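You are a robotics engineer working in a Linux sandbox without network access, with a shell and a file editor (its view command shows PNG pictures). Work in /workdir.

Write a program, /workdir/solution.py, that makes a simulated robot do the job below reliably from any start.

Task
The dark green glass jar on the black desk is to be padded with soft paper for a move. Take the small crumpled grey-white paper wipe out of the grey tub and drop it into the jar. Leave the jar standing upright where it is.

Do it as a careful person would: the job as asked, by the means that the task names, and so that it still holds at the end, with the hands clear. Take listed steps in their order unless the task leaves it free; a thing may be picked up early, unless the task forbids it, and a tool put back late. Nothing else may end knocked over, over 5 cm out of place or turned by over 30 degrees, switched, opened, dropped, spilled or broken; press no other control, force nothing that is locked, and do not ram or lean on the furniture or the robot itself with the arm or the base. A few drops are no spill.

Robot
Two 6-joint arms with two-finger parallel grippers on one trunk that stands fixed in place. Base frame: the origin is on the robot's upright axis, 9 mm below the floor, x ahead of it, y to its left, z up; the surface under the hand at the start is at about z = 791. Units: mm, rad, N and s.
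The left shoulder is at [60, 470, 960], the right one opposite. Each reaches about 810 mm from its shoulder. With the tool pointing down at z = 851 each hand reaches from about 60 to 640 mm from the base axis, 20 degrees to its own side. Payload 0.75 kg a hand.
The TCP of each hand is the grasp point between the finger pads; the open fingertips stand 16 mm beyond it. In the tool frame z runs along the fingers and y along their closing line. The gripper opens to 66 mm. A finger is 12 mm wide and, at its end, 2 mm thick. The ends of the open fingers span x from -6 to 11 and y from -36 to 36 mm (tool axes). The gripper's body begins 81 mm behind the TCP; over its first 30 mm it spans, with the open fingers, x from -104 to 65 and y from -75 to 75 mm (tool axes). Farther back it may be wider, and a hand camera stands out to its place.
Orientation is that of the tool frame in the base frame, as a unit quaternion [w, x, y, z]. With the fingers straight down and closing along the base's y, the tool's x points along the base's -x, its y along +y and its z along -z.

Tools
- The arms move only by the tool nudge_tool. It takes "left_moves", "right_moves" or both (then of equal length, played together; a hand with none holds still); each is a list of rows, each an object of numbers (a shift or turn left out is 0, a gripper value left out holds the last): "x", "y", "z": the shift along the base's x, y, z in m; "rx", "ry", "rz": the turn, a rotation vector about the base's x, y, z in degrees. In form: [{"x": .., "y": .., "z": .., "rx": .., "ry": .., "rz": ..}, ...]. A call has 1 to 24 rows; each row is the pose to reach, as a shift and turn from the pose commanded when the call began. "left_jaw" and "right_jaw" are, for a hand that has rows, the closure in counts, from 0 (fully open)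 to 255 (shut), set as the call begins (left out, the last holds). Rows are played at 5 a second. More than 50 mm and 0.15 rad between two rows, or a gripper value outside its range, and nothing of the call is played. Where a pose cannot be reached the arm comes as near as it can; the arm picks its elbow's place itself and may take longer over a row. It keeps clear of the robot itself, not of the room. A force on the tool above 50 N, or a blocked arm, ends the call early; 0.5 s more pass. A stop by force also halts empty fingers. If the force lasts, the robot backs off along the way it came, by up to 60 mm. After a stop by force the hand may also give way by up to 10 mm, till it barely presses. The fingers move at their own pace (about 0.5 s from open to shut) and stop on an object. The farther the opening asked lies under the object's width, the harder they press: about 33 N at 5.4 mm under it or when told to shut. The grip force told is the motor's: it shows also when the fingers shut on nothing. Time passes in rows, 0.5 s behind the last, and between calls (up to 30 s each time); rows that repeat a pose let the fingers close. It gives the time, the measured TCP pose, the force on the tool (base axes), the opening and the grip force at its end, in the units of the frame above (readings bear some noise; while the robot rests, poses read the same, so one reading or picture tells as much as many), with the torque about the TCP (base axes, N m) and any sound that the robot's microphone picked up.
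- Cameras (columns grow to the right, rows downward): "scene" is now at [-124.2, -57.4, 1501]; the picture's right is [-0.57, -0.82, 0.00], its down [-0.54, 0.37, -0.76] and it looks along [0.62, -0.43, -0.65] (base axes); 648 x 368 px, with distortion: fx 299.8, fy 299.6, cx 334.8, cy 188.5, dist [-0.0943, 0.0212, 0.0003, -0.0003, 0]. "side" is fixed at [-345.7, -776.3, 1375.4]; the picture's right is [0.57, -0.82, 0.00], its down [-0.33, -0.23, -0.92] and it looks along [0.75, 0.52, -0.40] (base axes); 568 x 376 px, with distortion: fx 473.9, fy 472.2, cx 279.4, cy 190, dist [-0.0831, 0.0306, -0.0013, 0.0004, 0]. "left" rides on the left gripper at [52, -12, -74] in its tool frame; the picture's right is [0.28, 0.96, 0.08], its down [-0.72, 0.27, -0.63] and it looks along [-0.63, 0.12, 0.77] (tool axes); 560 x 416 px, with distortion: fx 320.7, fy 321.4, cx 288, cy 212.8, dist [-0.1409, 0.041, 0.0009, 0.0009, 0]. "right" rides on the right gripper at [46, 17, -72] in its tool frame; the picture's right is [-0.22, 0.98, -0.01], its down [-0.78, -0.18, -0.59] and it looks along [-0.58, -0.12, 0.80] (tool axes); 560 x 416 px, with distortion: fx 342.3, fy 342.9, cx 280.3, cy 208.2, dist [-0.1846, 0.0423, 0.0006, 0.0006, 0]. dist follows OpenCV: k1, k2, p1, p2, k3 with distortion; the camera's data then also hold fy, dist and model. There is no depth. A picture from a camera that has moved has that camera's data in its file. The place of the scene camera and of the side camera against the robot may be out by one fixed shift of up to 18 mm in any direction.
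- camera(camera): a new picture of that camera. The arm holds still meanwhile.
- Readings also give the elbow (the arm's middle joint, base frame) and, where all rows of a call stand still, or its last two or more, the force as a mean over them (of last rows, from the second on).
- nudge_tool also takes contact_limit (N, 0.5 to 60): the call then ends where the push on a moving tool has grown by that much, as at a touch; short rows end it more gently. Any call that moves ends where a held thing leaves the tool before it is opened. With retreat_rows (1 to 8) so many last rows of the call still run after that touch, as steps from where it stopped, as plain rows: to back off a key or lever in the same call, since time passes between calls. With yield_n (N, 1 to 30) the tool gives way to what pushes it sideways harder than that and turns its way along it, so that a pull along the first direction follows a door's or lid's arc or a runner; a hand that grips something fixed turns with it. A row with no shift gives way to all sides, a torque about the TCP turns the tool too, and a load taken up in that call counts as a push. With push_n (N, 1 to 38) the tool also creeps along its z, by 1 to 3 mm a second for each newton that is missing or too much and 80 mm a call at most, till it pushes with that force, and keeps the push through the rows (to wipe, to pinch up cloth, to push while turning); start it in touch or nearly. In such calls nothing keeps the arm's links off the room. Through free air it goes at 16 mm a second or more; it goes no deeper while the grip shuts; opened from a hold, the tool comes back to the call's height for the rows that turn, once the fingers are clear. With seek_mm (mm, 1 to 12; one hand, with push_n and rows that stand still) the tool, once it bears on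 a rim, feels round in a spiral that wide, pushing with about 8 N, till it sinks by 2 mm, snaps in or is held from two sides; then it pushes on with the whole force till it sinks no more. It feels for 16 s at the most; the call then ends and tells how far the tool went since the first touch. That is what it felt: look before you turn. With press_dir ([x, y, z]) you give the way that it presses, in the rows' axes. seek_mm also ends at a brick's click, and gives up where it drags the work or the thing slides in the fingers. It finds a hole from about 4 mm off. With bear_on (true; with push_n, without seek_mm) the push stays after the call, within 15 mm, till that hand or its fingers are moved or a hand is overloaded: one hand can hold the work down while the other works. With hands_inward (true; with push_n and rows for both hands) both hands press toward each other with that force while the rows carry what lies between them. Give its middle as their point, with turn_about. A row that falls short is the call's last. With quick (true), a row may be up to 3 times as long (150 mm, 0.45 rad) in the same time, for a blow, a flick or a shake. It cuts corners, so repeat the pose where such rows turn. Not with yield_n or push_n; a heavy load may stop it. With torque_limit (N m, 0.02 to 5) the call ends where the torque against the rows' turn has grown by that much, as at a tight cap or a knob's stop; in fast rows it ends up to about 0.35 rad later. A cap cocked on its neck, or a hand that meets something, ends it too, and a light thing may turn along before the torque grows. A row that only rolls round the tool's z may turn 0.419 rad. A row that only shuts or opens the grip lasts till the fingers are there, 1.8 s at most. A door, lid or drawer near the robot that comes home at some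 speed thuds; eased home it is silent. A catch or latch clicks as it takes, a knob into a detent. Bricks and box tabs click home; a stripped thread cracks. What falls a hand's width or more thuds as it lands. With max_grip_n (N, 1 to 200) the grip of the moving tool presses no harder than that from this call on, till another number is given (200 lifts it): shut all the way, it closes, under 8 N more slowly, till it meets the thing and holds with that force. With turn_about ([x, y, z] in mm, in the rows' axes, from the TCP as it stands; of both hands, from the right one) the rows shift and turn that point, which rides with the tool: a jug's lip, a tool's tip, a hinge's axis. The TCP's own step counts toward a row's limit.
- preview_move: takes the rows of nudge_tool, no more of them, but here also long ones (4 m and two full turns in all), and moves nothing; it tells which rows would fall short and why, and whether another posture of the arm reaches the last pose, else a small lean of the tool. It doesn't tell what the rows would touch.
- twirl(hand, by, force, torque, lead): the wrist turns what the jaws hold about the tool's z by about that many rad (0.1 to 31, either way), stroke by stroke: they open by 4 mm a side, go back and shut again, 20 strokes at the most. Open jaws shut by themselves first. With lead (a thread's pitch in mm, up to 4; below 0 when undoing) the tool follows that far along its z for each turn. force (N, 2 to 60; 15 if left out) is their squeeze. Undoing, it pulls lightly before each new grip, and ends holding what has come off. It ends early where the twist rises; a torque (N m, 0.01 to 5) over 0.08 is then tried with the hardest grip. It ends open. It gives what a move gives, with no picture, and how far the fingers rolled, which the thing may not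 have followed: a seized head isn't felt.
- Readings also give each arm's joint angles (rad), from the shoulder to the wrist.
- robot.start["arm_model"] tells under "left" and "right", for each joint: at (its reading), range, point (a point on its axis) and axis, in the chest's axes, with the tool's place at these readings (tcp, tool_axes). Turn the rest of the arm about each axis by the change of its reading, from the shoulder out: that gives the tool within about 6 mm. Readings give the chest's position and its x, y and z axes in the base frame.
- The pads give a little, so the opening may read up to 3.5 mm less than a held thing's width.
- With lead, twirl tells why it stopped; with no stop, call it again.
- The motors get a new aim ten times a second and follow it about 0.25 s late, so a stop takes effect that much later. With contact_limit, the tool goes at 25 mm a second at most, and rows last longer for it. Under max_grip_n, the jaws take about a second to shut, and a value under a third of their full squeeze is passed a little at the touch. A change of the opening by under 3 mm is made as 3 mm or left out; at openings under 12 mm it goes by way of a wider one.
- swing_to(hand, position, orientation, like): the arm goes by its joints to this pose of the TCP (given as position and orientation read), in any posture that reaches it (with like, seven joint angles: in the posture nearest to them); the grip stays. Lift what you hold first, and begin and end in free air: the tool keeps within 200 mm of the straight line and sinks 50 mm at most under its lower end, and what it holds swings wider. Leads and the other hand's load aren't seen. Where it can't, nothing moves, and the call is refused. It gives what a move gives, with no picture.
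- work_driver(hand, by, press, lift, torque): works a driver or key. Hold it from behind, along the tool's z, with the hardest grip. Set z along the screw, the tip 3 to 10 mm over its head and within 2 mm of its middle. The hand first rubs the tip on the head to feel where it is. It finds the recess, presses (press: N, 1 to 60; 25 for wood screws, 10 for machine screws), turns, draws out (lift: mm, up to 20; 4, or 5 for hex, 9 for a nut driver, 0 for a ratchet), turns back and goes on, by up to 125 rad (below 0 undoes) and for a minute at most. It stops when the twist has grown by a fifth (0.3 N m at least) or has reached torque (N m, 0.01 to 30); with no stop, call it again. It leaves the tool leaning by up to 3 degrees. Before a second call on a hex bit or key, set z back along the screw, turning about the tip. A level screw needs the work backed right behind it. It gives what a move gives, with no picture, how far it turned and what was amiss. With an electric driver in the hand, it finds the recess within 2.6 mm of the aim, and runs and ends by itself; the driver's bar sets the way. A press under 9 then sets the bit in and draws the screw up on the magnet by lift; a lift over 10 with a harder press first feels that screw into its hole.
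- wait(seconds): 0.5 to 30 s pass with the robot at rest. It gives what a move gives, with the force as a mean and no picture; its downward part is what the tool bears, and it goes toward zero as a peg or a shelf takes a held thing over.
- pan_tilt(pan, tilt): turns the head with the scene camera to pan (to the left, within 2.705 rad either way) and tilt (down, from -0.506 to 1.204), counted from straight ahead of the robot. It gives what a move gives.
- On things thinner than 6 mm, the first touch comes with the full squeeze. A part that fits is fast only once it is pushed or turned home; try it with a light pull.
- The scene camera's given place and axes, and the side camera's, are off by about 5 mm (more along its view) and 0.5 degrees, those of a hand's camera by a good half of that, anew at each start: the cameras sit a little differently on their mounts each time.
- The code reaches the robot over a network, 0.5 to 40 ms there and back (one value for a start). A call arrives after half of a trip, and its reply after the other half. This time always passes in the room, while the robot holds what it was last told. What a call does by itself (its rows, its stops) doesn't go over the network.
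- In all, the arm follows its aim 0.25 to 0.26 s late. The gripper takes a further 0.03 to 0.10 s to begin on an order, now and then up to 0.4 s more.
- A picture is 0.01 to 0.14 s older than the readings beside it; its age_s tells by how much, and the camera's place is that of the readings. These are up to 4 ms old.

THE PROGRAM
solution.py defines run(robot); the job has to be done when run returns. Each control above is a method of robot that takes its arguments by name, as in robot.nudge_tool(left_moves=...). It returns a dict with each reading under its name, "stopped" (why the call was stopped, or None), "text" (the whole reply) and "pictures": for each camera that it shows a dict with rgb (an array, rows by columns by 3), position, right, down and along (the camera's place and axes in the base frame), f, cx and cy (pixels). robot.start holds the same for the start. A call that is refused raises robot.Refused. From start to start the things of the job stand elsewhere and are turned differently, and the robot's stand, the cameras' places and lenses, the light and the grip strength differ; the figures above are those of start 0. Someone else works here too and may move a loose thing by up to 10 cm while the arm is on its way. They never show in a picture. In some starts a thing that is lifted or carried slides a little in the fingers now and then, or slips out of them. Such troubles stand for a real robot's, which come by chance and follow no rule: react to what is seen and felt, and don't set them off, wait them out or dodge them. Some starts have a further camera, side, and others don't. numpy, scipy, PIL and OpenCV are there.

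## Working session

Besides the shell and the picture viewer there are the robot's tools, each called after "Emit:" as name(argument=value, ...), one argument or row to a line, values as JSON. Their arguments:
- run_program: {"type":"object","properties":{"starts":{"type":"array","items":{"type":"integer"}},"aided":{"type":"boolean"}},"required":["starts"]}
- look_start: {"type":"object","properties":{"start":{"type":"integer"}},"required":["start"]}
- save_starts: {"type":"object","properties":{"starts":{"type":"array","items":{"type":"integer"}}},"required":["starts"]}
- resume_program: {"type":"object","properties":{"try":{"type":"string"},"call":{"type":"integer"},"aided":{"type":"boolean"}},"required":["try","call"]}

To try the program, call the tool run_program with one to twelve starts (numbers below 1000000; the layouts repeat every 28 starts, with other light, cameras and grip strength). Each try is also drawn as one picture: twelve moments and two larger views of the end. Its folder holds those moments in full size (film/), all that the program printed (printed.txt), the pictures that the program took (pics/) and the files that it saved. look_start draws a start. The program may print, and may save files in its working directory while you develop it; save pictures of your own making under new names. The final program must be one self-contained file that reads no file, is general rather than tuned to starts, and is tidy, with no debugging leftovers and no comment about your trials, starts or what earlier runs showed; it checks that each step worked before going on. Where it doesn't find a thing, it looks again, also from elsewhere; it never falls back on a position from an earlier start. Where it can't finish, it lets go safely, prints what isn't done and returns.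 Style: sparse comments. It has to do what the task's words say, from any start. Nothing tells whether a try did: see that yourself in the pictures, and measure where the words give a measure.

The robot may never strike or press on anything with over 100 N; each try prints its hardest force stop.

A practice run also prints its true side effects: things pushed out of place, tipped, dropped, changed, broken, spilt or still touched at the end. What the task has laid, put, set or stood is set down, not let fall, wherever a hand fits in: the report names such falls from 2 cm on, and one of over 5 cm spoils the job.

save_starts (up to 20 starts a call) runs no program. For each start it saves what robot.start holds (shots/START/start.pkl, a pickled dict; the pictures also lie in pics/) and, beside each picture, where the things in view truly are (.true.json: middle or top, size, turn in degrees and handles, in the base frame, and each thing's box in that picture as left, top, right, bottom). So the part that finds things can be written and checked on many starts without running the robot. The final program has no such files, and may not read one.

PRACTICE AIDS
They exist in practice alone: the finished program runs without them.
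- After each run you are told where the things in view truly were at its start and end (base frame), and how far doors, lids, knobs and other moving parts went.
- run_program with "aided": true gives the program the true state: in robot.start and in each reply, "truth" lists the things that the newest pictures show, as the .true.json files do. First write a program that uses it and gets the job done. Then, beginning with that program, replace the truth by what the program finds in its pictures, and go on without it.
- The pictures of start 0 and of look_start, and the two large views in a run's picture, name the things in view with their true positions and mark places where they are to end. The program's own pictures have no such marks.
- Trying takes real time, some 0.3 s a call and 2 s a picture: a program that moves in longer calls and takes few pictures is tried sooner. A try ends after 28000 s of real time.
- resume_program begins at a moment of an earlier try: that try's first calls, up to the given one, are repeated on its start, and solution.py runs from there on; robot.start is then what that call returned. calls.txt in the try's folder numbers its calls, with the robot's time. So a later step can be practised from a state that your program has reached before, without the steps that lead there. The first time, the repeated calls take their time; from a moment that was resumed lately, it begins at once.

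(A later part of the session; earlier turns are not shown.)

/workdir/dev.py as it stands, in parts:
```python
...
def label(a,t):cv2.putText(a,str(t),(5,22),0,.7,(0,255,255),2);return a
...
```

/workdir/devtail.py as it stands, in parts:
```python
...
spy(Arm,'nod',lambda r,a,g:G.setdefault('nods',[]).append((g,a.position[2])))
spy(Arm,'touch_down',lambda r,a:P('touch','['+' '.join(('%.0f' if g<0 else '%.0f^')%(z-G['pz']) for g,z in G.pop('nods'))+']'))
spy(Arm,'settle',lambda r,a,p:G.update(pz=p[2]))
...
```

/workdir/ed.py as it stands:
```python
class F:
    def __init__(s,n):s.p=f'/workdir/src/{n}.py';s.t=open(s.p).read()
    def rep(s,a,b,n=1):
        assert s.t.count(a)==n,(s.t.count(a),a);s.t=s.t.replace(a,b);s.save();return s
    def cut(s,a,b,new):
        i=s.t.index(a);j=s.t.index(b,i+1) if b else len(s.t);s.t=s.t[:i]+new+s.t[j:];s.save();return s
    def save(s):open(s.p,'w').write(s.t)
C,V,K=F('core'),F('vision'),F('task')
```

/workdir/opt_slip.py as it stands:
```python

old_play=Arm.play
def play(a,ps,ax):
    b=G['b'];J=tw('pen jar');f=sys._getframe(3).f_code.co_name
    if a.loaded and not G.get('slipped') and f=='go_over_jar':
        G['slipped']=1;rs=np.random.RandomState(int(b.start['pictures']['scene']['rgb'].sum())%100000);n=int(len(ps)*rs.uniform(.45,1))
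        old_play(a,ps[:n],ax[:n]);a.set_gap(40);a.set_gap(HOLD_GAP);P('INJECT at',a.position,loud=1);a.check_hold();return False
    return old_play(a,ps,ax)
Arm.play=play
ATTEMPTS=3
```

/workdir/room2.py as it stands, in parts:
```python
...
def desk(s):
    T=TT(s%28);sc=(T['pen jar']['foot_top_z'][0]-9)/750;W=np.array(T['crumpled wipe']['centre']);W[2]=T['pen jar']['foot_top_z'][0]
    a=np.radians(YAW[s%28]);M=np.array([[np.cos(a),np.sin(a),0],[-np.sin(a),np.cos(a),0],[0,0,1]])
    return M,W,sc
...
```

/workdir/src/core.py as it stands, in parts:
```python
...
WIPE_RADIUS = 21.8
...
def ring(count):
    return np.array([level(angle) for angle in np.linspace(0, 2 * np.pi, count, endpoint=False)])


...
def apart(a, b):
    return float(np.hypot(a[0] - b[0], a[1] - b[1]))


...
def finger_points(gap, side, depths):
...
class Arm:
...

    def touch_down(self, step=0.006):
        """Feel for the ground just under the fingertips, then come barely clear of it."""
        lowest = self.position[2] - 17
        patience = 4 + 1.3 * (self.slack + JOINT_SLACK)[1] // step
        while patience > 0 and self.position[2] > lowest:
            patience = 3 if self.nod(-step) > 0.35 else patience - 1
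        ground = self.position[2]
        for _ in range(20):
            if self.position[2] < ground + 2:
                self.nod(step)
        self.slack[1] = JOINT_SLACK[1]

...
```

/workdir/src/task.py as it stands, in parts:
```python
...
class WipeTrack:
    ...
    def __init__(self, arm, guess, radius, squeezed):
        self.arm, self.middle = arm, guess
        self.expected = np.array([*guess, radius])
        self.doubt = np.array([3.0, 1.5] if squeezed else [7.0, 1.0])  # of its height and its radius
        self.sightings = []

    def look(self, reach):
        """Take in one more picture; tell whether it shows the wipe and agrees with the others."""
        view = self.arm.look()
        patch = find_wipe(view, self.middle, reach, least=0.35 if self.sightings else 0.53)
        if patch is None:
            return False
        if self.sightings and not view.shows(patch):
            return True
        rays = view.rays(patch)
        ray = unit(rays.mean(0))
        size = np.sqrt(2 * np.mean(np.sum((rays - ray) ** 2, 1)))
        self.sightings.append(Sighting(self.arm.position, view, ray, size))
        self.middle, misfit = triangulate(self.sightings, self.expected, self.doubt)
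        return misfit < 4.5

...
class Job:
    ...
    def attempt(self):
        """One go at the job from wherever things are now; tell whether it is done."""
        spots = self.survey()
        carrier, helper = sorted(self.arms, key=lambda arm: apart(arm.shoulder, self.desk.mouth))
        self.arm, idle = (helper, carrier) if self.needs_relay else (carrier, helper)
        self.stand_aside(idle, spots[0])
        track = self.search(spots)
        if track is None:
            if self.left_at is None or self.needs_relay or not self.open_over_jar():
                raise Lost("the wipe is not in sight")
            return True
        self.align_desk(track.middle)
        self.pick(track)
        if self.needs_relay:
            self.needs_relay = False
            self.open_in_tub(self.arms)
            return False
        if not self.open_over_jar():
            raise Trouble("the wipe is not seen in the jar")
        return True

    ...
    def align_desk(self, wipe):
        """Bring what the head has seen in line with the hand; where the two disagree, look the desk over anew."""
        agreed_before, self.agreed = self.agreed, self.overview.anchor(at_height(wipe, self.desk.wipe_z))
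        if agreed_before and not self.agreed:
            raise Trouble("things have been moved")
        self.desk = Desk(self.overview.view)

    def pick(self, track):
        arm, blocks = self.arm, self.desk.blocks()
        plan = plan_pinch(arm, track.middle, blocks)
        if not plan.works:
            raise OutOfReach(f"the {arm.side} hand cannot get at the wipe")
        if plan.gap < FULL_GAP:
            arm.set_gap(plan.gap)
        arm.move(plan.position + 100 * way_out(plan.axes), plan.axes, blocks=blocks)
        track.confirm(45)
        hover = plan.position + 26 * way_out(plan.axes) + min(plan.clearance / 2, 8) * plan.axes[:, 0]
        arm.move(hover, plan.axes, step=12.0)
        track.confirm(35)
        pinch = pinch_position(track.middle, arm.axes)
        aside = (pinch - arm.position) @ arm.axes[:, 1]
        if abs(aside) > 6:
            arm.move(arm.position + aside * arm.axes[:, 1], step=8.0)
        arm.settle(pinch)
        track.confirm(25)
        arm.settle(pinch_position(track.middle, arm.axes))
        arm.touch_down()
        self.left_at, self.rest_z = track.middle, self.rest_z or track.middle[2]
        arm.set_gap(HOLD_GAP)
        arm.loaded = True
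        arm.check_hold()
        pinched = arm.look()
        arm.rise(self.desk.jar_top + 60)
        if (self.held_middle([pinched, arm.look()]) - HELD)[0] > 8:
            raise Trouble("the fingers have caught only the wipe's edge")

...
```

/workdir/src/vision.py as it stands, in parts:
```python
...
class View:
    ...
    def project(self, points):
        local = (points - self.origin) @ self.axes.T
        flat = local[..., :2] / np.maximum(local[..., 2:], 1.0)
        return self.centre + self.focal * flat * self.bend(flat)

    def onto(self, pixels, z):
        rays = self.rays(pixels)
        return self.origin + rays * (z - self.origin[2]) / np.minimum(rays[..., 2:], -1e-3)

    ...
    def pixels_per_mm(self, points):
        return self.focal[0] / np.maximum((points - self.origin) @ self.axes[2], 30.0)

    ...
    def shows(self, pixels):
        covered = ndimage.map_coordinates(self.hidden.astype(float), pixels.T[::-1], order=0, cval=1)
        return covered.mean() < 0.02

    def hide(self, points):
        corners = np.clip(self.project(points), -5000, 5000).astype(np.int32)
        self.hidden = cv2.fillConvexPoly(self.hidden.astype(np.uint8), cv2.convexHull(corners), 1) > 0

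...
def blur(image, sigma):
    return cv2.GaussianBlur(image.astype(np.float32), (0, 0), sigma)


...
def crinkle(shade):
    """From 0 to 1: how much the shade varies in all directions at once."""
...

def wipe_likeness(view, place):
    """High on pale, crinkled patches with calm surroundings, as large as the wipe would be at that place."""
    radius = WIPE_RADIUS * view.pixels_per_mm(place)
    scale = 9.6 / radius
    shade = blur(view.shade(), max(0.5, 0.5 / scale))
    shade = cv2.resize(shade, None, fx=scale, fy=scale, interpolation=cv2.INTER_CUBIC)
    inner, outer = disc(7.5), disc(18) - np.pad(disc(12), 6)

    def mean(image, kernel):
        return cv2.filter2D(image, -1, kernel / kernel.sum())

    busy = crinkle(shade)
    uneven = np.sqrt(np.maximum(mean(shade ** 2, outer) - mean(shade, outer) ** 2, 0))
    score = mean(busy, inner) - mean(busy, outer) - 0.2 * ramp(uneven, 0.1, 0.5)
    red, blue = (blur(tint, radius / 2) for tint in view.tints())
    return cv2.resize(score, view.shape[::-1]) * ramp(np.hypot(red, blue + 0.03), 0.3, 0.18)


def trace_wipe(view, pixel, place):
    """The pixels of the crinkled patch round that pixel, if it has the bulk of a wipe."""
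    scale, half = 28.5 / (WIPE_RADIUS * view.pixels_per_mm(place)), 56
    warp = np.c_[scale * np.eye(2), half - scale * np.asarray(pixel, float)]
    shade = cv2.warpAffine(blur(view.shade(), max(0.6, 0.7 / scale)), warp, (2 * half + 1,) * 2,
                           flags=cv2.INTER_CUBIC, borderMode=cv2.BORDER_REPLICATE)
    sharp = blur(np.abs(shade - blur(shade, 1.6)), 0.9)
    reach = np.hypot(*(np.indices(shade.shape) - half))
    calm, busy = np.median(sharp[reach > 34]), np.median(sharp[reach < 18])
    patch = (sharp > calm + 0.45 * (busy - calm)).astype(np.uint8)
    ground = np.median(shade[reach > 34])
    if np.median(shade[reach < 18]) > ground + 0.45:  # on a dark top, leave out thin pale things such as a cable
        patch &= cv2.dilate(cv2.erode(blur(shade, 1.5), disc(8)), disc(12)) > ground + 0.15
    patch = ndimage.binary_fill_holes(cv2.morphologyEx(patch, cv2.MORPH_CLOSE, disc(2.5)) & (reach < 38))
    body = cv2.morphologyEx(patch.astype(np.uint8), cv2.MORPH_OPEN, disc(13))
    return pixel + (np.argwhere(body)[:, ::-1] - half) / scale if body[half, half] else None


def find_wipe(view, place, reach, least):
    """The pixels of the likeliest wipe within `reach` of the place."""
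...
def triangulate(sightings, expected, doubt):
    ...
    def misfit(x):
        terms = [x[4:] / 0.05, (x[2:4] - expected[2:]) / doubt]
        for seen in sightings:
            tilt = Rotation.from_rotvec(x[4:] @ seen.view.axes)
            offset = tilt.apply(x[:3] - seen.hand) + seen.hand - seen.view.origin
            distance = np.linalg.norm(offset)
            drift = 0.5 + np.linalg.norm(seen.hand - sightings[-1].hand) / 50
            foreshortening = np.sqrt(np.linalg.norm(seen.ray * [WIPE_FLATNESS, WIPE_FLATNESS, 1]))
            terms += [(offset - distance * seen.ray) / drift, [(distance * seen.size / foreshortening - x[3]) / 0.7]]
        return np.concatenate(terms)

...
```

View /workdir/pics/m.png

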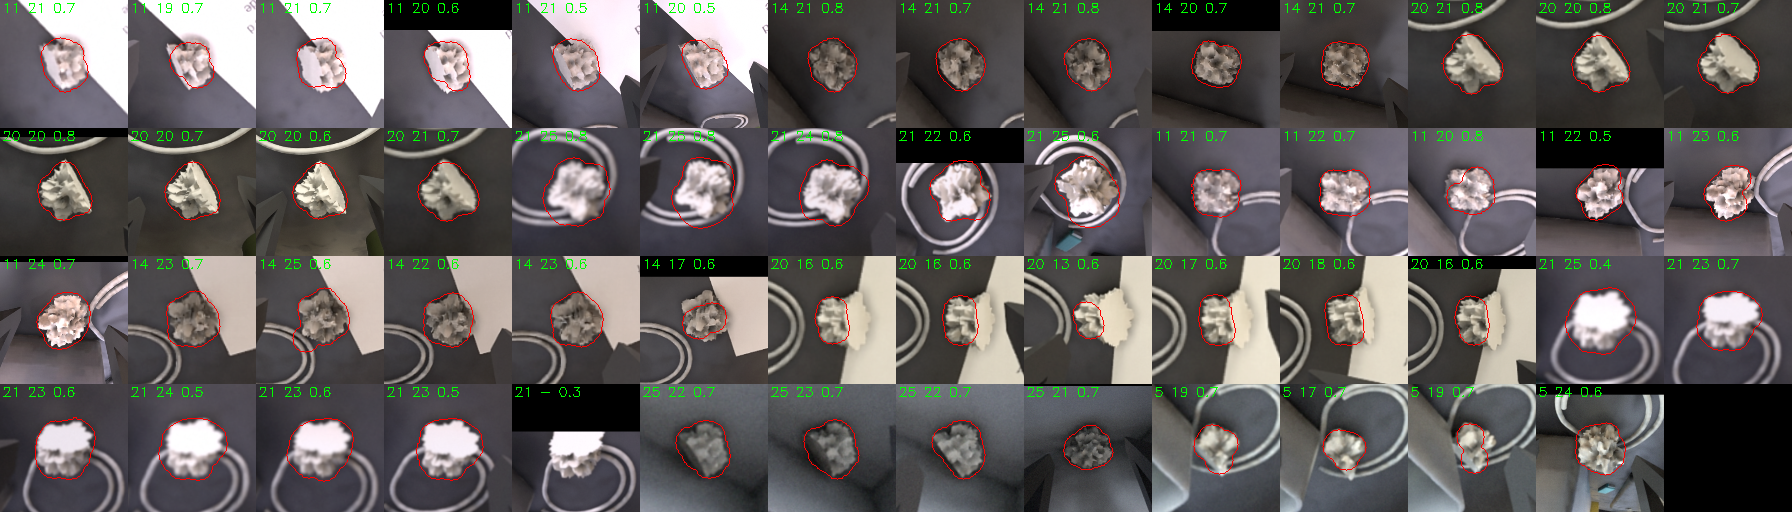

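```bash
cd /workdir && cat > e8.py <<'E'
from ed import *
V.rep('''def wipe_likeness(view, place):''','''def glare(view, radius):
    """Washed-out patches that are no larger than a disc of that radius."""
    shade = blur(view.shade(), 1.0)
    parts, _ = ndimage.label(shade > shade.max() - 0.05)
    return ((parts > 0) & (np.bincount(parts.ravel())[parts] < np.pi * radius ** 2)).astype(np.uint8)


def wipe_likeness(view, place):''')
V.rep("    busy = crinkle(shade)\n","    busy = np.maximum(crinkle(shade), cv2.resize(glare(view, radius), shade.shape[::-1]))\n")
V.rep('''    scale, half = 28.5 / (WIPE_RADIUS * view.pixels_per_mm(place)), 56
''','''    radius = WIPE_RADIUS * view.pixels_per_mm(place)
    scale, half = 28.5 / radius, 56
''')
V.rep("patch = (sharp > calm + 0.45 * (busy - calm)).astype(np.uint8)","patch = (sharp > calm + 0.45 * (busy - calm)) | cv2.warpAffine(glare(view, radius), warp, shade.shape)")
V.rep('''            terms += [(offset - distance * seen.ray) / drift, [(distance * seen.size / foreshortening - x[3]) / 0.7]]
''','''            oversize = distance * seen.size / foreshortening - x[3]
            terms += [(offset - distance * seen.ray) / drift, [oversize / (0.7 * doubt[1])]]
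''')
K.rep("[3.0, 1.5] if squeezed","[6.0, 2.5] if squeezed")
K.rep("return misfit < 4.5","return misfit < 6")
K.rep('''        self.align_desk(track.middle)
        self.pick(track)
''','''        in_tub = self.left_at is None or apart(track.middle, self.desk.tub_middle) < 125
        if in_tub:
            self.align_desk(track.middle)
        self.pick(track, headroom=2 if in_tub else 5)
''')
K.rep("def pick(self, track):","def pick(self, track, headroom):")
K.rep("arm.touch_down()","arm.touch_down(headroom)")
C.rep('''def touch_down(self, step=0.006):
        """Feel for the ground just under the fingertips, then come barely clear of it."""''','''def touch_down(self, headroom, step=0.006):
        """Feel for the ground just under the fingertips, then come that far clear of it."""''')
C.rep("ground + 2:","ground + headroom:")
E
python e8.py && sed -i "s/spy(Arm,'touch_down',lambda r,a:/spy(Arm,'touch_down',lambda r,a,*x:/" devtail.py && python v16.py; ls *.pkl; cat v15.py | head -40
```

```text
55 55 21.088021261226768 2.677443499549694
out_set.pkl
set.pkl
sight.pkl
exec(open('dev.py').read())
S=pickle.load(open('set.pkl','rb'));F=[];sz=[]
for x in S:
    v=View(x['p']);W=x['W']
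    for side in(-1,1):v.hide(x['pos']+finger_points(x['gap'],side,[16,-10,-35,-50])@x['axes'].T)
    c=v.project(W);r=WIPE_RADIUS*v.pixels_per_mm(W);vis=v.shows(c+r*1.1*ring(12)[:,:2]);P=W if vis else v.onto(v.centre-[0,70],W[2])
    G=v.onto(v.pixels(),W[2]);d=np.linalg.norm(G-W,axis=-1);L=wipe_likeness(v,P)*~v.hidden;far=L*(d>50)*(np.linalg.norm(G-P,axis=-1)<170)
    def tr(px):
        Q=v.onto(px,W[2]);pa=trace_wipe(v,px,Q);ry=v.rays(pa);m=unit(ry.mean(0));return pa,np.sqrt(2*np.mean(np.sum((ry-m)**2,1)))*np.linalg.norm(Q-v.origin)/WIPE_RADIUS/x['sc'],Q
    if vis:pa,s,_=tr(peak(L*(d<30)));sz.append((x['out'],s,len(pa)==1789))
    if x['tag']=='inspect' and far.max()>.4:
        pa,s,Q=tr(peak(far));k=42/WIPE_RADIUS/v.pixels_per_mm(Q);im=cv2.warpAffine(bgr(v),np.c_[k*np.eye(2),90-k*pa.mean(0)],(180,180),flags=2);cv2.polylines(im,[cv2.convexHull((k*(pa-pa.mean(0))+90).astype(np.int32))],True,(0,0,255));F.append((far.max(),label(im,'%.2f s%.2f%s'%(far.max(),s,'F'*(len(pa)==1789)))))
sz=np.array(sz)
for o in(0,1):a=sz[sz[:,0]==o];print(o,len(a),np.round(100*np.percentile(a[:,1],[0,5,50,95,100])),'fallback',a[:,2].sum())
F.sort(key=lambda a:-a[0]);mont([a[1] for a in F[:20]],10,'pics/m.png',170,170)
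```

View /workdir/pics/m.png

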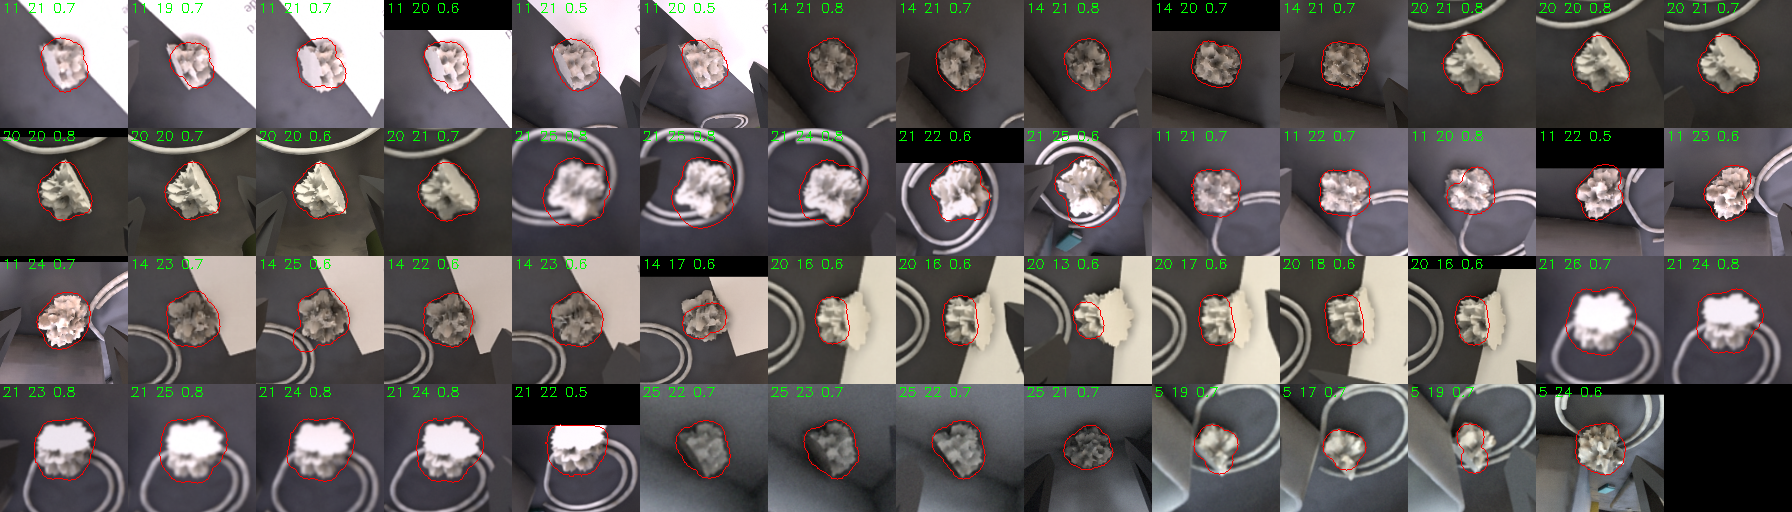

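```bash
cd /workdir && cat > e9.py <<'E'
from ed import *
V.rep('''    shade = blur(view.shade(), 1.0)
    parts, _ = ndimage.label(shade > shade.max() - 0.05)
''','''    grey = blur(view.rgb.mean(-1), 1.0)
    parts, _ = ndimage.label(grey > max(0.95 * grey.max(), 200))
''')
E
python e9.py; cat > v17.py <<'E'
exec(open('dev.py').read())
S=pickle.load(open('set.pkl','rb'));g0=glare;import collections
R={}
for name,g in(('new',g0),('old',lambda v,r:np.zeros(v.shape,np.uint8))):
    glare=g;c=collections.Counter()
    for x in S:
        v=View(x['p']);W=x['W']
        for side in(-1,1):v.hide(x['pos']+finger_points(x['gap'],side,[16,-10,-35,-50])@x['axes'].T)
        px=v.project(W);r=WIPE_RADIUS*v.pixels_per_mm(W);vis=v.shows(px+r*1.1*ring(12)[:,:2]);P=W if vis else v.onto(v.centre-[0,70],W[2])
        p=find_wipe(v,P,170,.53) if x['tag']=='inspect' else find_wipe(v,W,40,.35)
        c[x['tag'],'vis' if vis else 'hid','none' if p is None else 'ok' if apart(v.onto(p.mean(0),W[2]),W)<45 else 'WRONG']+=1
    print(name,sorted(c.items()))
E
time python v17.py
```

```text
new [(('inspect', 'hid', 'none'), 10), (('inspect', 'vis', 'none'), 1), (('inspect', 'vis', 'ok'), 108), (('pick', 'hid', 'ok'), 18), (('pick', 'vis', 'ok'), 76)]
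old [(('inspect', 'hid', 'none'), 10), (('inspect', 'vis', 'none'), 1), (('inspect', 'vis', 'ok'), 108), (('pick', 'hid', 'ok'), 18), (('pick', 'vis', 'ok'), 76)]
real	0m28.831s
user	0m25.768s
sys	0m3.393s
```

```bash
cd /workdir && diff -r src_bak3 src | grep '^[<>]' | head -70; python build.py dev opt_slip.py && python mock.py 016_start9 | tail -3
```

```text
<     def touch_down(self, step=0.006):
<         """Feel for the ground just under the fingertips, then come barely clear of it."""
>     def touch_down(self, headroom, step=0.006):
>         """Feel for the ground just under the fingertips, then come that far clear of it."""
<             if self.position[2] < ground + 2:
>             if self.position[2] < ground + headroom:
<     position = wipe - axes @ [1.5, 0.0, 9.0]
>     position = wipe - axes @ [2.5, 0.0, 6.0]
<         if likeness.max() < 0.5:
>         if likeness.max() < 0.45:
<         self.doubt = np.array([3.0, 1.5] if squeezed else [7.0, 1.0])  # of its height and its radius
>         self.doubt = np.array([6.0, 2.5] if squeezed else [7.0, 1.0])  # of its height and its radius
<         return misfit < 4.5
>         return misfit < 6
<         self.align_desk(track.middle)
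<         self.pick(track)
>         in_tub = self.left_at is None or apart(track.middle, self.desk.tub_middle) < 125
>         if in_tub:
>             self.align_desk(track.middle)
>         self.pick(track, headroom=2 if in_tub else 5)
<     def pick(self, track):
>     def pick(self, track, headroom):
<         arm.touch_down()
>         arm.touch_down(headroom)
<         if (self.held_middle([pinched, arm.look()]) - HELD)[0] > 11:
>         if (self.held_middle([pinched, arm.look()]) - HELD)[0] > 8:
<         return HELD + (score > 0.45) * np.clip(edge - self.desk.scale * WIPE_RADIUS, -6, 15) * outward
>         beyond = edge - 0.9 * self.desk.scale * WIPE_RADIUS
>         return HELD + (score > 0.45) * np.clip(0.6 * beyond, -7, 15) * outward
> def glare(view, radius):
>     """Washed-out patches that are no larger than a disc of that radius."""
>     grey = blur(view.rgb.mean(-1), 1.0)
>     parts, _ = ndimage.label(grey > max(0.95 * grey.max(), 200))
>     return ((parts > 0) & (np.bincount(parts.ravel())[parts] < np.pi * radius ** 2)).astype(np.uint8)
> 
> 
<     busy = crinkle(shade)
>     busy = np.maximum(crinkle(shade), cv2.resize(glare(view, radius), shade.shape[::-1]))
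<     scale, half = 28.5 / (WIPE_RADIUS * view.pixels_per_mm(place)), 56
>     radius = WIPE_RADIUS * view.pixels_per_mm(place)
>     scale, half = 28.5 / radius, 56
<     patch = (sharp > calm + 0.45 * (busy - calm)).astype(np.uint8)
>     patch = (sharp > calm + 0.45 * (busy - calm)) | cv2.warpAffine(glare(view, radius), warp, shade.shape)
<             terms += [(offset - distance * seen.ray) / drift, [(distance * seen.size / foreshortening - x[3]) / 0.7]]
>             oversize = distance * seen.size / foreshortening - x[3]
>             terms += [(offset - distance * seen.ray) / drift, [oversize / (0.7 * doubt[1])]]
built 1295
The wipe is in the jar.
```

Emit:
run_program(
  starts=[20,21,25,14,2,16],
  aided=true,
)

```text
start 20: the program ran to its end; ended at 134 s after 115 calls; force stops 0; side effects: none; picture: runs/025_start20/film.png
truly, at the start (base frame, mm): crumpled wipe middle [454.0, -549.0, 794.0]; pen jar middle [690.0, -278.0, 843.0], turned 60.0 degrees; synthesizer low e key middle [547.0, 464.0, 890.0], turned to -0.0 degrees (shut 0.0, open 4.0); synthesizer low f key middle [545.0, 439.0, 890.0], turned to -0.0 degrees (shut 0.0, open 4.0); synthesizer low d key middle [550.0, 490.0, 890.0], turned to -0.0 degrees (shut 0.0, open 4.0); synthesizer low g key middle [543.0, 414.0, 890.0], turned to -0.0 degrees (shut 0.0, open 4.0); synthesizer low c key middle [552.0, 515.0, 890.0], turned to -0.0 degrees (shut 0.0, open 4.0); synthesizer low a key middle [540.0, 389.0, 890.0], turned to -0.0 degrees (shut 0.0, open 4.0); synthesizer low b key middle [538.0, 363.0, 890.0], turned to -0.0 degrees (shut 0.0, open 4.0); synthesizer low d sharp key middle [594.0, 473.0, 900.0], turned to -0.0 degrees (shut 0.0, open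 4.0); synthesizer low f sharp key middle [590.0, 422.0, 900.0], turned to -0.0 degrees (shut 0.0, open 4.0); synthesizer low c sharp key middle [597.0, 498.0, 900.0], turned to -0.0 degrees (shut 0.0, open 4.0); synthesizer mid c key middle [536.0, 338.0, 890.0], turned to -0.0 degrees (shut 0.0, open 4.0); synthesizer low g sharp key middle [587.0, 397.0, 900.0], turned to -0.0 degrees (shut 0.0, open 4.0); synthesizer mod wheel middle [566.0, 573.0, 888.0], turned to 0.0 degrees (shut 0.0, open 70.0); synthesizer low a sharp key middle [585.0, 372.0, 900.0], turned to -0.0 degrees (shut 0.0, open 4.0)
truly, at the end (base frame, mm): crumpled wipe middle [693.0, -273.0, 800.0]; pen jar middle [690.0, -278.0, 843.0], turned 60.0 degrees; synthesizer low e key middle [547.0, 464.0, 890.0], turned to -0.0 degrees (shut 0.0, open 4.0); synthesizer low f key middle [545.0, 439.0, 890.0], turned to -0.0 degrees (shut 0.0, open 4.0); synthesizer low d key middle [550.0, 490.0, 890.0], turned to -0.0 degrees (shut 0.0, open 4.0); synthesizer low g key middle [543.0, 414.0, 890.0], turned to -0.0 degrees (shut 0.0, open 4.0); synthesizer low c key middle [552.0, 515.0, 890.0], turned to -0.0 degrees (shut 0.0, open 4.0); set list middle [484.0, -191.0, 780.0], its own corners [[337.0, -75.0, 779.0], [332.0, -299.0, 781.0], [631.0, -306.0, 779.0], [636.0, -82.0, 779.0]], 100% lying open; synthesizer low a key middle [540.0, 389.0, 890.0], turned to -0.0 degrees (shut 0.0, open 4.0); coiled data cable middle [545.0, -384.0, 782.0]; synthesizer low b key middle [538.0, 363.0, 890.0], turned to -0.0 degrees (shut 0.0, open 4.0); synthesizer low d sharp key middle [594.0, 473.0, 900.0], turned to -0.0 degrees (shut 0.0, open 4.0); synthesizer low f sharp key middle [590.0, 422.0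, 900.0], turned to -0.0 degrees (shut 0.0, open 4.0); synthesizer low c sharp key middle [597.0, 498.0, 900.0], turned to -0.0 degrees (shut 0.0, open 4.0); synthesizer mid c key middle [536.0, 338.0, 890.0], turned to -0.0 degrees (shut 0.0, open 4.0); synthesizer low g sharp key middle [587.0, 397.0, 900.0], turned to -0.0 degrees (shut 0.0, open 4.0)
truly, parts that move: synthesizer low e key turns from 0 (shut) to 4 (open) degrees: -0 at the start, -0 to -0 on the way, -0 at the end; synthesizer low f key turns from 0 (shut) to 4 (open) degrees: -0 at the start, -0 to -0 on the way, -0 at the end; synthesizer low d key turns from 0 (shut) to 4 (open) degrees: -0 at the start, -0 to -0 on the way, -0 at the end; synthesizer low g key turns from 0 (shut) to 4 (open) degrees: -0 at the start, -0 to -0 on the way, -0 at the end; synthesizer low c key turns from 0 (shut) to 4 (open) degrees: -0 at the start, -0 to -0 on the way, -0 at the end; synthesizer low a key turns from 0 (shut) to 4 (open) degrees: -0 at the start, -0 to -0 on the way, -0 at the end; synthesizer low b key turns from 0 (shut) to 4 (open) degrees: -0 at the start, -0 to -0 on the way, -0 at the end; synthesizer low d sharp key turns from 0 (shut) to 4 (open) degrees: -0 at the start, -0 to -0 on the way, -0 at the end
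48 INJECT at [ 503.4 -381.1  978.3]
50 TROUBLE Slipped('the wipe is not in the fingers')
The wipe is in the jar.

start 21: the program ran to its end; ended at 200 s after 173 calls; force stops 0; side effects: none; picture: runs/025_start21/film.png
truly, at the start (base frame, mm): crumpled wipe middle [636.0, 276.0, 802.0]; pen jar middle [594.0, 613.0, 850.0], turned -108.0 degrees
truly, at the end (base frame, mm): crumpled wipe middle [606.0, 622.0, 807.0]; pen jar middle [597.0, 615.0, 850.0], turned -107.0 degrees; set list middle [391.0, 535.0, 787.0], its own corners [[210.0, 504.0, 786.0], [371.0, 352.0, 789.0], [573.0, 567.0, 787.0], [412.0, 719.0, 787.0]], 100% lying open; coiled data cable middle [619.0, 490.0, 789.0]; drinking glass middle [606.0, 744.0, 858.0], turned -18.0 degrees; memory stick middle [681.0, 425.0, 791.0], turned 23.0 degrees; synthesizer high b key middle [258.0, 683.0, 896.0], turned to -0.0 degrees (shut 0.0, open 4.0); synthesizer high a sharp key middle [283.0, 723.0, 906.0], turned to -0.0 degrees (shut 0.0, open 4.0); synthesizer volume knob middle [326.0, 790.0, 947.0], turned to 0.0 degrees (shut 0.0, open 270.0); synthesizer high a key middle [241.0, 702.0, 896.0], turned to -0.0 degrees (shut 0.0, open 4.0); synthesizer high g sharp key middle [266.0, 742.0, 906.0], turned to -0.0 degrees (shut 0.0, open 4.0); synthesizer tempo knob middle [362.0, 834.0, 992.0], turned to 0.0 degrees (shut 0.0, open 270.0); synthesizer high g key middle [224.0, 720.0, 896.0], turned to -0.0 degrees (shut 0.0, open 4.0); synthesizer high f sharp key middle [249.0, 760.0, 906.0], turned to -0.0 degrees (shut 0.0, open 4.0); grey parts tub middle [645.0, 239.0, 832.0], turned -47.0 degrees; orange patch cable source plug middle [386.0, 852.0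, 1172.0], turned -47.0 degrees
truly, parts that move: synthesizer high b key turns from 0 (shut) to 4 (open) degrees: -0 at the start, -0 to -0 on the way, -0 at the end; synthesizer high a key turns from 0 (shut) to 4 (open) degrees: -0 at the start, -0 to -0 on the way, -0 at the end; synthesizer high a sharp key turns from 0 (shut) to 4 (open) degrees: -0 at the start, -0 to -0 on the way, -0 at the end; synthesizer high g key turns from 0 (shut) to 4 (open) degrees: -0 at the start, -0 to -0 on the way, -0 at the end; synthesizer high g sharp key turns from 0 (shut) to 4 (open) degrees: -0 at the start, -0 to -0 on the way, -0 at the end; synthesizer high f key turns from 0 (shut) to 4 (open) degrees: -0 at the start, -0 to -0 on the way, -0 at the end; synthesizer high f sharp key turns from 0 (shut) to 4 (open) degrees: -0 at the start, -0 to -0 on the way, -0 at the end; synthesizer volume knob turns from 0 (shut) to 270 (open) degrees: 0 at the start, 0 to 0 on the way, 0 at the end
47 INJECT at [525.9 482.7 998.9]
64 TROUBLE Trouble('the wipe is not seen in the jar')
118 TROUBLE Trouble("the fingers have caught only the wipe's edge")
The wipe is in the jar.

start 25: the program ran to its end; ended at 136 s after 109 calls; force stops 0; side effects: tote was pushed out of place; picture: runs/025_start25/film.png
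truly, at the start (base frame, mm): crumpled wipe middle [381.0, -143.0, 719.0]; pen jar middle [606.0, 2.0, 763.0], turned 180.0 degrees; set list middle [416.0, 179.0, 706.0], its own corners [[287.0, 286.0, 706.0], [277.0, 85.0, 708.0], [545.0, 73.0, 706.0], [554.0, 274.0, 706.0]], 100% lying open; synthesizer high b key middle [439.0, 359.0, 805.0], turned to -0.0 degrees (shut 0.0, open 4.0); synthesizer high a sharp key middle [481.0, 365.0, 814.0], turned to -0.0 degrees (shut 0.0, open 4.0); synthesizer high a key middle [441.0, 381.0, 805.0], turned to -0.0 degrees (shut 0.0, open 4.0); grey parts tub middle [361.0, -166.0, 746.0], turned -97.0 degrees; synthesizer high g sharp key middle [483.0, 388.0, 814.0], turned to -0.0 degrees (shut 0.0, open 4.0); synthesizer high g key middle [444.0, 404.0, 805.0], turned to -0.0 degrees (shut 0.0, open 4.0); synthesizer volume knob middle [552.0, 375.0, 852.0], turned to 0.0 degrees (shut 0.0, open 270.0); coiled data cable middle [519.0, -4.0, 708.0]; synthesizer high f sharp key middle [486.0, 411.0, 814.0], turned to -0.0 degrees (shut 0.0, open 4.0); computer mouse middle [372.0, -377.0, 724.0], turned -131.0 degrees; synthesizer high f key middle [446.0, 427.0, 805.0], turned to -0.0 degrees (shut 0.0, open 4.0); synthesizer tempo knob middle [604.0, 376.0, 892.0], turned to 0.0 degrees (shut 0.0, open 270.0); orange patch cable source plug middle [631.0, 370.0, 1055.0], turned -97.0 degrees
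truly, at the end (base frame, mm): crumpled wipe middle [401.0, -42.0, 730.0]; pen jar middle [606.0, 2.0, 763.0], turned 180.0 degrees; travel flask middle [276.0, -861.0, 1050.0], turned -97.0 degrees; arm lamp arm middle [356.0, -704.0, 1383.0], turned to 0.0 degrees (shut 0.0, open 60.0); laptop enter button middle [375.0, -705.0, 758.0], slid to -0.0 (shut 0.0, open 3.0); laptop middle [431.0, -598.0, 750.0], turned -127.0 degrees; laptop lid middle [537.0, -676.0, 854.0], turned to 108.0 degrees (shut 0.0, open 108.0); laptop riser middle [431.0, -598.0, 725.0], turned -127.0 degrees; arm lamp light switch middle [323.0, -761.0, 747.0], turned to -0.0 degrees (shut 0.0, open 50.0); small carton left flap middle [355.0, -965.0, 1229.0], turned to 31.9 degrees (shut 0.0, open 120.0); computer mouse middle [372.0, -377.0, 724.0], turned -131.0 degrees
truly, parts that move: synthesizer high b key turns from 0 (shut) to 4 (open) degrees: -0 at the start, -0 to -0 on the way, -0 at the end; synthesizer high a sharp key turns from 0 (shut) to 4 (open) degrees: -0 at the start, -0 to -0 on the way, -0 at the end; synthesizer high a key turns from 0 (shut) to 4 (open) degrees: -0 at the start, -0 to -0 on the way, -0 at the end; synthesizer high g sharp key turns from 0 (shut) to 4 (open) degrees: -0 at the start, -0 to -0 on the way, -0 at the end; synthesizer high g key turns from 0 (shut) to 4 (open) degrees: -0 at the start, -0 to -0 on the way, -0 at the end; synthesizer volume knob turns from 0 (shut) to 270 (open) degrees: 0 at the start, 0 to 0 on the way, 0 at the end; synthesizer high f sharp key turns from 0 (shut) to 4 (open) degrees: -0 at the start, -0 to -0 on the way, -0 at the end; synthesizer high f key turns from 0 (shut) to 4 (open) degrees: -0 at the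 start, -0 to -0 on the way, -0 at the end
49 INJECT at [ 410.1 -101.1  891.9]
51 TROUBLE Slipped('the wipe is not in the fingers')
108 MOVED grey parts tub [361.0, -166.0, 746.0] [347.0, -164.0, 746.0]
110 MOVED grey parts tub [347.0, -164.0, 746.0] [343.0, -163.0, 752.0]
112 MOVED grey parts tub [343.0, -163.0, 752.0] [344.0, -150.0, 805.0]
113 MOVED grey parts tub [344.0, -150.0, 805.0] [314.0, -178.0, 863.0]
116 MOVED grey parts tub [314.0, -178.0, 864.0] [421.0, -141.0, 755.0]
117 TROUBLE Slipped('the wipe is not in the fingers')
131 MOVED grey parts tub [421.0, -141.0, 755.0] [416.0, -141.0, 754.0]
136 TROUBLE Trouble('the tub is not in sight')
Not done: the wipe has not been put into the jar (the tub is not in sight).

start 14: the program ran to its end; ended at 120 s after 103 calls; force stops 0; side effects: none; picture: runs/025_start14/film.png
truly, at the start (base frame, mm): crumpled wipe middle [387.0, 16.0, 709.0]; pen jar middle [563.0, 302.0, 752.0], turned 36.0 degrees; orange patch cable source plug middle [509.0, 564.0, 1040.0], turned -83.0 degrees; modular synth power switch middle [571.0, 517.0, 1037.0], turned to -0.0 degrees (shut 0.0, open 50.0); synthesizer power switch middle [475.0, 527.0, 877.0], turned to -0.0 degrees (shut 0.0, open 50.0); synthesizer tempo knob middle [482.0, 563.0, 880.0], turned to 0.0 degrees (shut 0.0, open 270.0); green patch cable middle [545.0, 609.0, 1082.0]; green patch cable source plug middle [500.0, 644.0, 1040.0], turned -83.0 degrees; synthesizer volume knob middle [433.0, 550.0, 840.0], turned to 0.0 degrees (shut 0.0, open 270.0); synthesizer spread knob middle [477.0, 608.0, 880.0], turned to 270.0 degrees (shut 0.0, open 270.0); synthesizer high a sharp key middle [366.0, 525.0, 803.0], turned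 to -0.0 degrees (shut 0.0, open 4.0); grey parts tub middle [372.0, -12.0, 737.0], turned -83.0 degrees; synthesizer high b key middle [327.0, 509.0, 794.0], turned to -0.0 degrees (shut 0.0, open 4.0); synthesizer high g sharp key middle [364.0, 547.0, 803.0], turned to -0.0 degrees (shut 0.0, open 4.0); synthesizer release knob middle [426.0, 608.0, 840.0], turned to 0.0 degrees (shut 0.0, open 270.0); synthesizer high a key middle [325.0, 531.0, 794.0], turned to -0.0 degrees (shut 0.0, open 4.0)
truly, at the end (base frame, mm): crumpled wipe middle [559.0, 309.0, 714.0]; pen jar middle [563.0, 302.0, 752.0], turned 36.0 degrees; set list middle [347.0, 329.0, 696.0], its own corners [[198.0, 401.0, 696.0], [237.0, 206.0, 698.0], [496.0, 258.0, 696.0], [457.0, 453.0, 696.0]], 100% lying open; coiled data cable middle [488.0, 179.0, 698.0]; travel flask middle [448.0, -700.0, 1036.0], turned -83.0 degrees; synthesizer high a sharp key middle [366.0, 525.0, 803.0], turned to -0.0 degrees (shut 0.0, open 4.0); synthesizer high b key middle [327.0, 509.0, 794.0], turned to -0.0 degrees (shut 0.0, open 4.0); synthesizer volume knob middle [433.0, 550.0, 840.0], turned to 0.0 degrees (shut 0.0, open 270.0); synthesizer tempo knob middle [482.0, 563.0, 880.0], turned to 0.0 degrees (shut 0.0, open 270.0); drinking glass middle [619.0, 419.0, 762.0], turned -113.0 degrees; synthesizer high g sharp key middle [364.0, 547.0, 803.0], turned to -0.0 degrees (shut 0.0, open 4.0); synthesizer high a key middle [325.0, 531.0, 794.0], turned to -0.0 degrees (shut 0.0, open 4.0); modular synth power switch middle [571.0, 517.0, 1037.0], turned to -0.0 degrees (shut 0.0, open 50.0); synthesizer high g key middle [322.0, 554.0, 794.0], turned to -0.0 degrees (shut 0.0, open 4.0); synthesizer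 high f sharp key middle [361.0, 570.0, 803.0], turned to -0.0 degrees (shut 0.0, open 4.0); orange patch cable source plug middle [509.0, 564.0, 1040.0], turned -83.0 degrees
truly, parts that move: modular synth power switch turns from 0 (shut) to 50 (open) degrees: -0 at the start, -0 to -0 on the way, -0 at the end; synthesizer power switch turns from 0 (shut) to 50 (open) degrees: -0 at the start, -0 to -0 on the way, -0 at the end; synthesizer tempo knob turns from 0 (shut) to 270 (open) degrees: 0 at the start, 0 to 0 on the way, 0 at the end; synthesizer volume knob turns from 0 (shut) to 270 (open) degrees: 0 at the start, 0 to 0 on the way, 0 at the end; synthesizer spread knob turns from 0 (shut) to 270 (open) degrees: 270 at the start, 270 to 270 on the way, 270 at the end; synthesizer high a sharp key turns from 0 (shut) to 4 (open) degrees: -0 at the start, -0 to -0 on the way, -0 at the end; synthesizer high b key turns from 0 (shut) to 4 (open) degrees: -0 at the start, -0 to -0 on the way, -0 at the end; synthesizer high g sharp key turns from 0 (shut) to 4 (open) degrees: -0 at the start, -0 to -0 on the way, -0 at the end
50 INJECT at [412.  171.4 888.4]
51 TROUBLE Slipped('the wipe is not in the fingers')
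The wipe is in the jar.

start 2: the program ran to its end; ended at 71 s after 66 calls; force stops 0; side effects: none; picture: runs/025_start2/film.png
truly, at the start (base frame, mm): crumpled wipe middle [402.0, -119.0, 775.0]; pen jar middle [600.0, 148.0, 823.0], turned -166.0 degrees; grey parts tub middle [385.0, -149.0, 805.0], turned -85.0 degrees; set list middle [370.0, 231.0, 761.0], its own corners [[210.0, 318.0, 760.0], [243.0, 102.0, 762.0], [531.0, 145.0, 761.0], [498.0, 361.0, 761.0]], 100% lying open; synthesizer high b key middle [357.0, 428.0, 868.0], turned to -0.0 degrees (shut 0.0, open 4.0); coiled data cable middle [536.0, 78.0, 762.0]; computer mouse middle [367.0, -404.0, 779.0], turned -129.0 degrees; synthesizer high a sharp key middle [400.0, 444.0, 878.0], turned to -0.0 degrees (shut 0.0, open 4.0); synthesizer high a key middle [355.0, 452.0, 868.0], turned to -0.0 degrees (shut 0.0, open 4.0); synthesizer high g sharp key middle [398.0, 468.0, 878.0], turned to -0.0 degrees (shut 0.0, open 4.0); synthesizer high g key middle [353.0, 477.0, 868.0], turned to -0.0 degrees (shut 0.0, open 4.0); synthesizer power switch middle [520.0, 442.0, 959.0], turned to -0.0 degrees (shut 0.0, open 50.0); synthesizer volume knob middle [475.0, 468.0, 919.0], turned to 0.0 degrees (shut 0.0, open 270.0)
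truly, at the end (base frame, mm): crumpled wipe middle [458.0, 198.0, 771.0]; pen jar middle [600.0, 148.0, 823.0], turned -166.0 degrees; coiled data cable middle [536.0, 78.0, 762.0]; set list middle [370.0, 231.0, 761.0], its own corners [[210.0, 318.0, 760.0], [242.0, 102.0, 762.0], [531.0, 145.0, 761.0], [498.0, 361.0, 761.0]], 100% lying open; drinking glass middle [613.0, 278.0, 824.0], turned -92.0 degrees; synthesizer high a sharp key middle [400.0, 444.0, 878.0], turned to -0.0 degrees (shut 0.0, open 4.0); synthesizer high b key middle [357.0, 428.0, 868.0], turned to -0.0 degrees (shut 0.0, open 4.0); synthesizer volume knob middle [475.0, 468.0, 919.0], turned to 0.0 degrees (shut 0.0, open 270.0); synthesizer tempo knob middle [529.0, 481.0, 963.0], turned to 0.0 degrees (shut 0.0, open 270.0); synthesizer high a key middle [355.0, 452.0, 868.0], turned to -0.0 degrees (shut 0.0, open 4.0); synthesizer high g sharp key middle [398.0, 468.0, 878.0], turned to -0.0 degrees (shut 0.0, open 4.0); grey parts tub middle [385.0, -149.0, 805.0], turned -85.0 degrees; modular synth power switch middle [625.0, 426.0, 1137.0], turned to -0.0 degrees (shut 0.0, open 50.0); synthesizer high g key middle [353.0, 477.0, 868.0], turned to -0.0 degrees (shut 0.0, open 4.0); computer mouse middle [367.0, -404.0, 779.0], turned -129.0 degrees; synthesizer high f sharp key middle [396.0, 493.0, 878.0], turned to -0.0 degrees (shut 0.0, open 4.0)
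truly, parts that move: synthesizer high b key turns from 0 (shut) to 4 (open) degrees: -0 at the start, -0 to -0 on the way, -0 at the end; synthesizer high a sharp key turns from 0 (shut) to 4 (open) degrees: -0 at the start, -0 to -0 on the way, -0 at the end; synthesizer high a key turns from 0 (shut) to 4 (open) degrees: -0 at the start, -0 to -0 on the way, -0 at the end; synthesizer high g sharp key turns from 0 (shut) to 4 (open) degrees: -0 at the start, -0 to -0 on the way, -0 at the end; synthesizer high g key turns from 0 (shut) to 4 (open) degrees: -0 at the start, -0 to -0 on the way, -0 at the end; synthesizer power switch turns from 0 (shut) to 50 (open) degrees: -0 at the start, -0 to -0 on the way, -0 at the end; synthesizer volume knob turns from 0 (shut) to 270 (open) degrees: 0 at the start, 0 to 0 on the way, 0 at the end; synthesizer high f key turns from 0 (shut) to 4 (open) degrees: -0 at the start, -0 to -0 on the way, -0 at the end
51 INJECT at [475.3 128.2 975.1]
The wipe is in the jar.

start 16: the program ran to its end; ended at 127 s after 94 calls; force stops 0; side effects: none; picture: runs/025_start16/film.png
truly, at the start (base frame, mm): crumpled wipe middle [589.0, -4.0, 793.0]; pen jar middle [777.0, 317.0, 841.0], turned -13.0 degrees; travel flask middle [635.0, -803.0, 1157.0], turned -85.0 degrees; book middle [368.0, -464.0, 743.0], turned 8.0 degrees; arm lamp light switch middle [663.0, -685.0, 824.0], turned to -0.0 degrees (shut 0.0, open 50.0); set list middle [554.0, 350.0, 779.0], its own corners [[391.0, 435.0, 778.0], [425.0, 217.0, 780.0], [716.0, 264.0, 778.0], [682.0, 482.0, 778.0]], 100% lying open; laptop enter button middle [707.0, -613.0, 835.0], slid to -0.0 (shut 0.0, open 3.0); book middle [362.0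, -461.0, 709.0], turned 5.0 degrees; synthesizer high b key middle [538.0, 548.0, 887.0], turned to -0.0 degrees (shut 0.0, open 4.0); synthesizer high a key middle [536.0, 573.0, 887.0], turned to -0.0 degrees (shut 0.0, open 4.0); book middle [355.0, -463.0, 676.0], turned 7.0 degrees; synthesizer high a sharp key middle [582.0, 564.0, 897.0], turned to -0.0 degrees (shut 0.0, open 4.0)
truly, at the end (base frame, mm): crumpled wipe middle [693.0, 240.0, 794.0]; pen jar middle [777.0, 317.0, 841.0], turned -13.0 degrees; grey parts tub middle [571.0, -35.0, 824.0], turned -85.0 degrees; coiled data cable middle [706.0, 175.0, 780.0]; travel flask middle [635.0, -803.0, 1157.0], turned -85.0 degrees; set list middle [554.0, 350.0, 779.0], its own corners [[391.0, 435.0, 778.0], [425.0, 217.0, 780.0], [717.0, 264.0, 778.0], [682.0, 482.0, 778.0]], 100% lying open; book middle [368.0, -464.0, 743.0], turned 8.0 degrees; arm lamp light switch middle [663.0, -685.0, 824.0], turned to -0.0 degrees (shut 0.0, open 50.0); computer mouse middle [632.0, -294.0, 797.0], turned -68.0 degrees; laptop enter button middle [707.0, -613.0, 835.0], slid to -0.0 (shut 0.0, open 3.0); note block middle [767.0, -241.0, 816.0], turned -95.0 degrees; book middle [362.0, -461.0, 709.0], turned 5.0 degrees; book middle [355.0, -463.0, 676.0], turned 7.0 degrees
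truly, parts that move: arm lamp light switch turns from 0 (shut) to 50 (open) degrees: -0 at the start, -0 to -0 on the way, -0 at the end; laptop enter button slides from 0 (shut) to 3 (open) mm: -0 at the start, -0 to -0 on the way, -0 at the end; synthesizer high b key turns from 0 (shut) to 4 (open) degrees: -0 at the start, -0 to -0 on the way, -0 at the end; synthesizer high a key turns from 0 (shut) to 4 (open) degrees: -0 at the start, -0 to -0 on the way, -0 at the end; synthesizer high a sharp key turns from 0 (shut) to 4 (open) degrees: -0 at the start, -0 to -0 on the way, -0 at the end; synthesizer volume knob turns from 0 (shut) to 270 (open) degrees: 0 at the start, 0 to 0 on the way, 0 at the end; synthesizer tempo knob turns from 0 (shut) to 270 (open) degrees: 0 at the start, 0 to 0 on the way, 0 at the end; synthesizer high g sharp key turns from 0 (shut) to 4 (open) degrees: -0 at the start, -0 to -0 on the way, -0 at the end
21 TROUBLE Trouble('the wipe is no longer where it was')
43 TROUBLE Trouble('the wipe is no longer where it was')
94 INJECT at [652.7 301.  982.9]
112 TROUBLE Trouble('the wipe is not seen in the jar')
Not done: the wipe has not been put into the jar (the wipe is not seen in the jar).
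```

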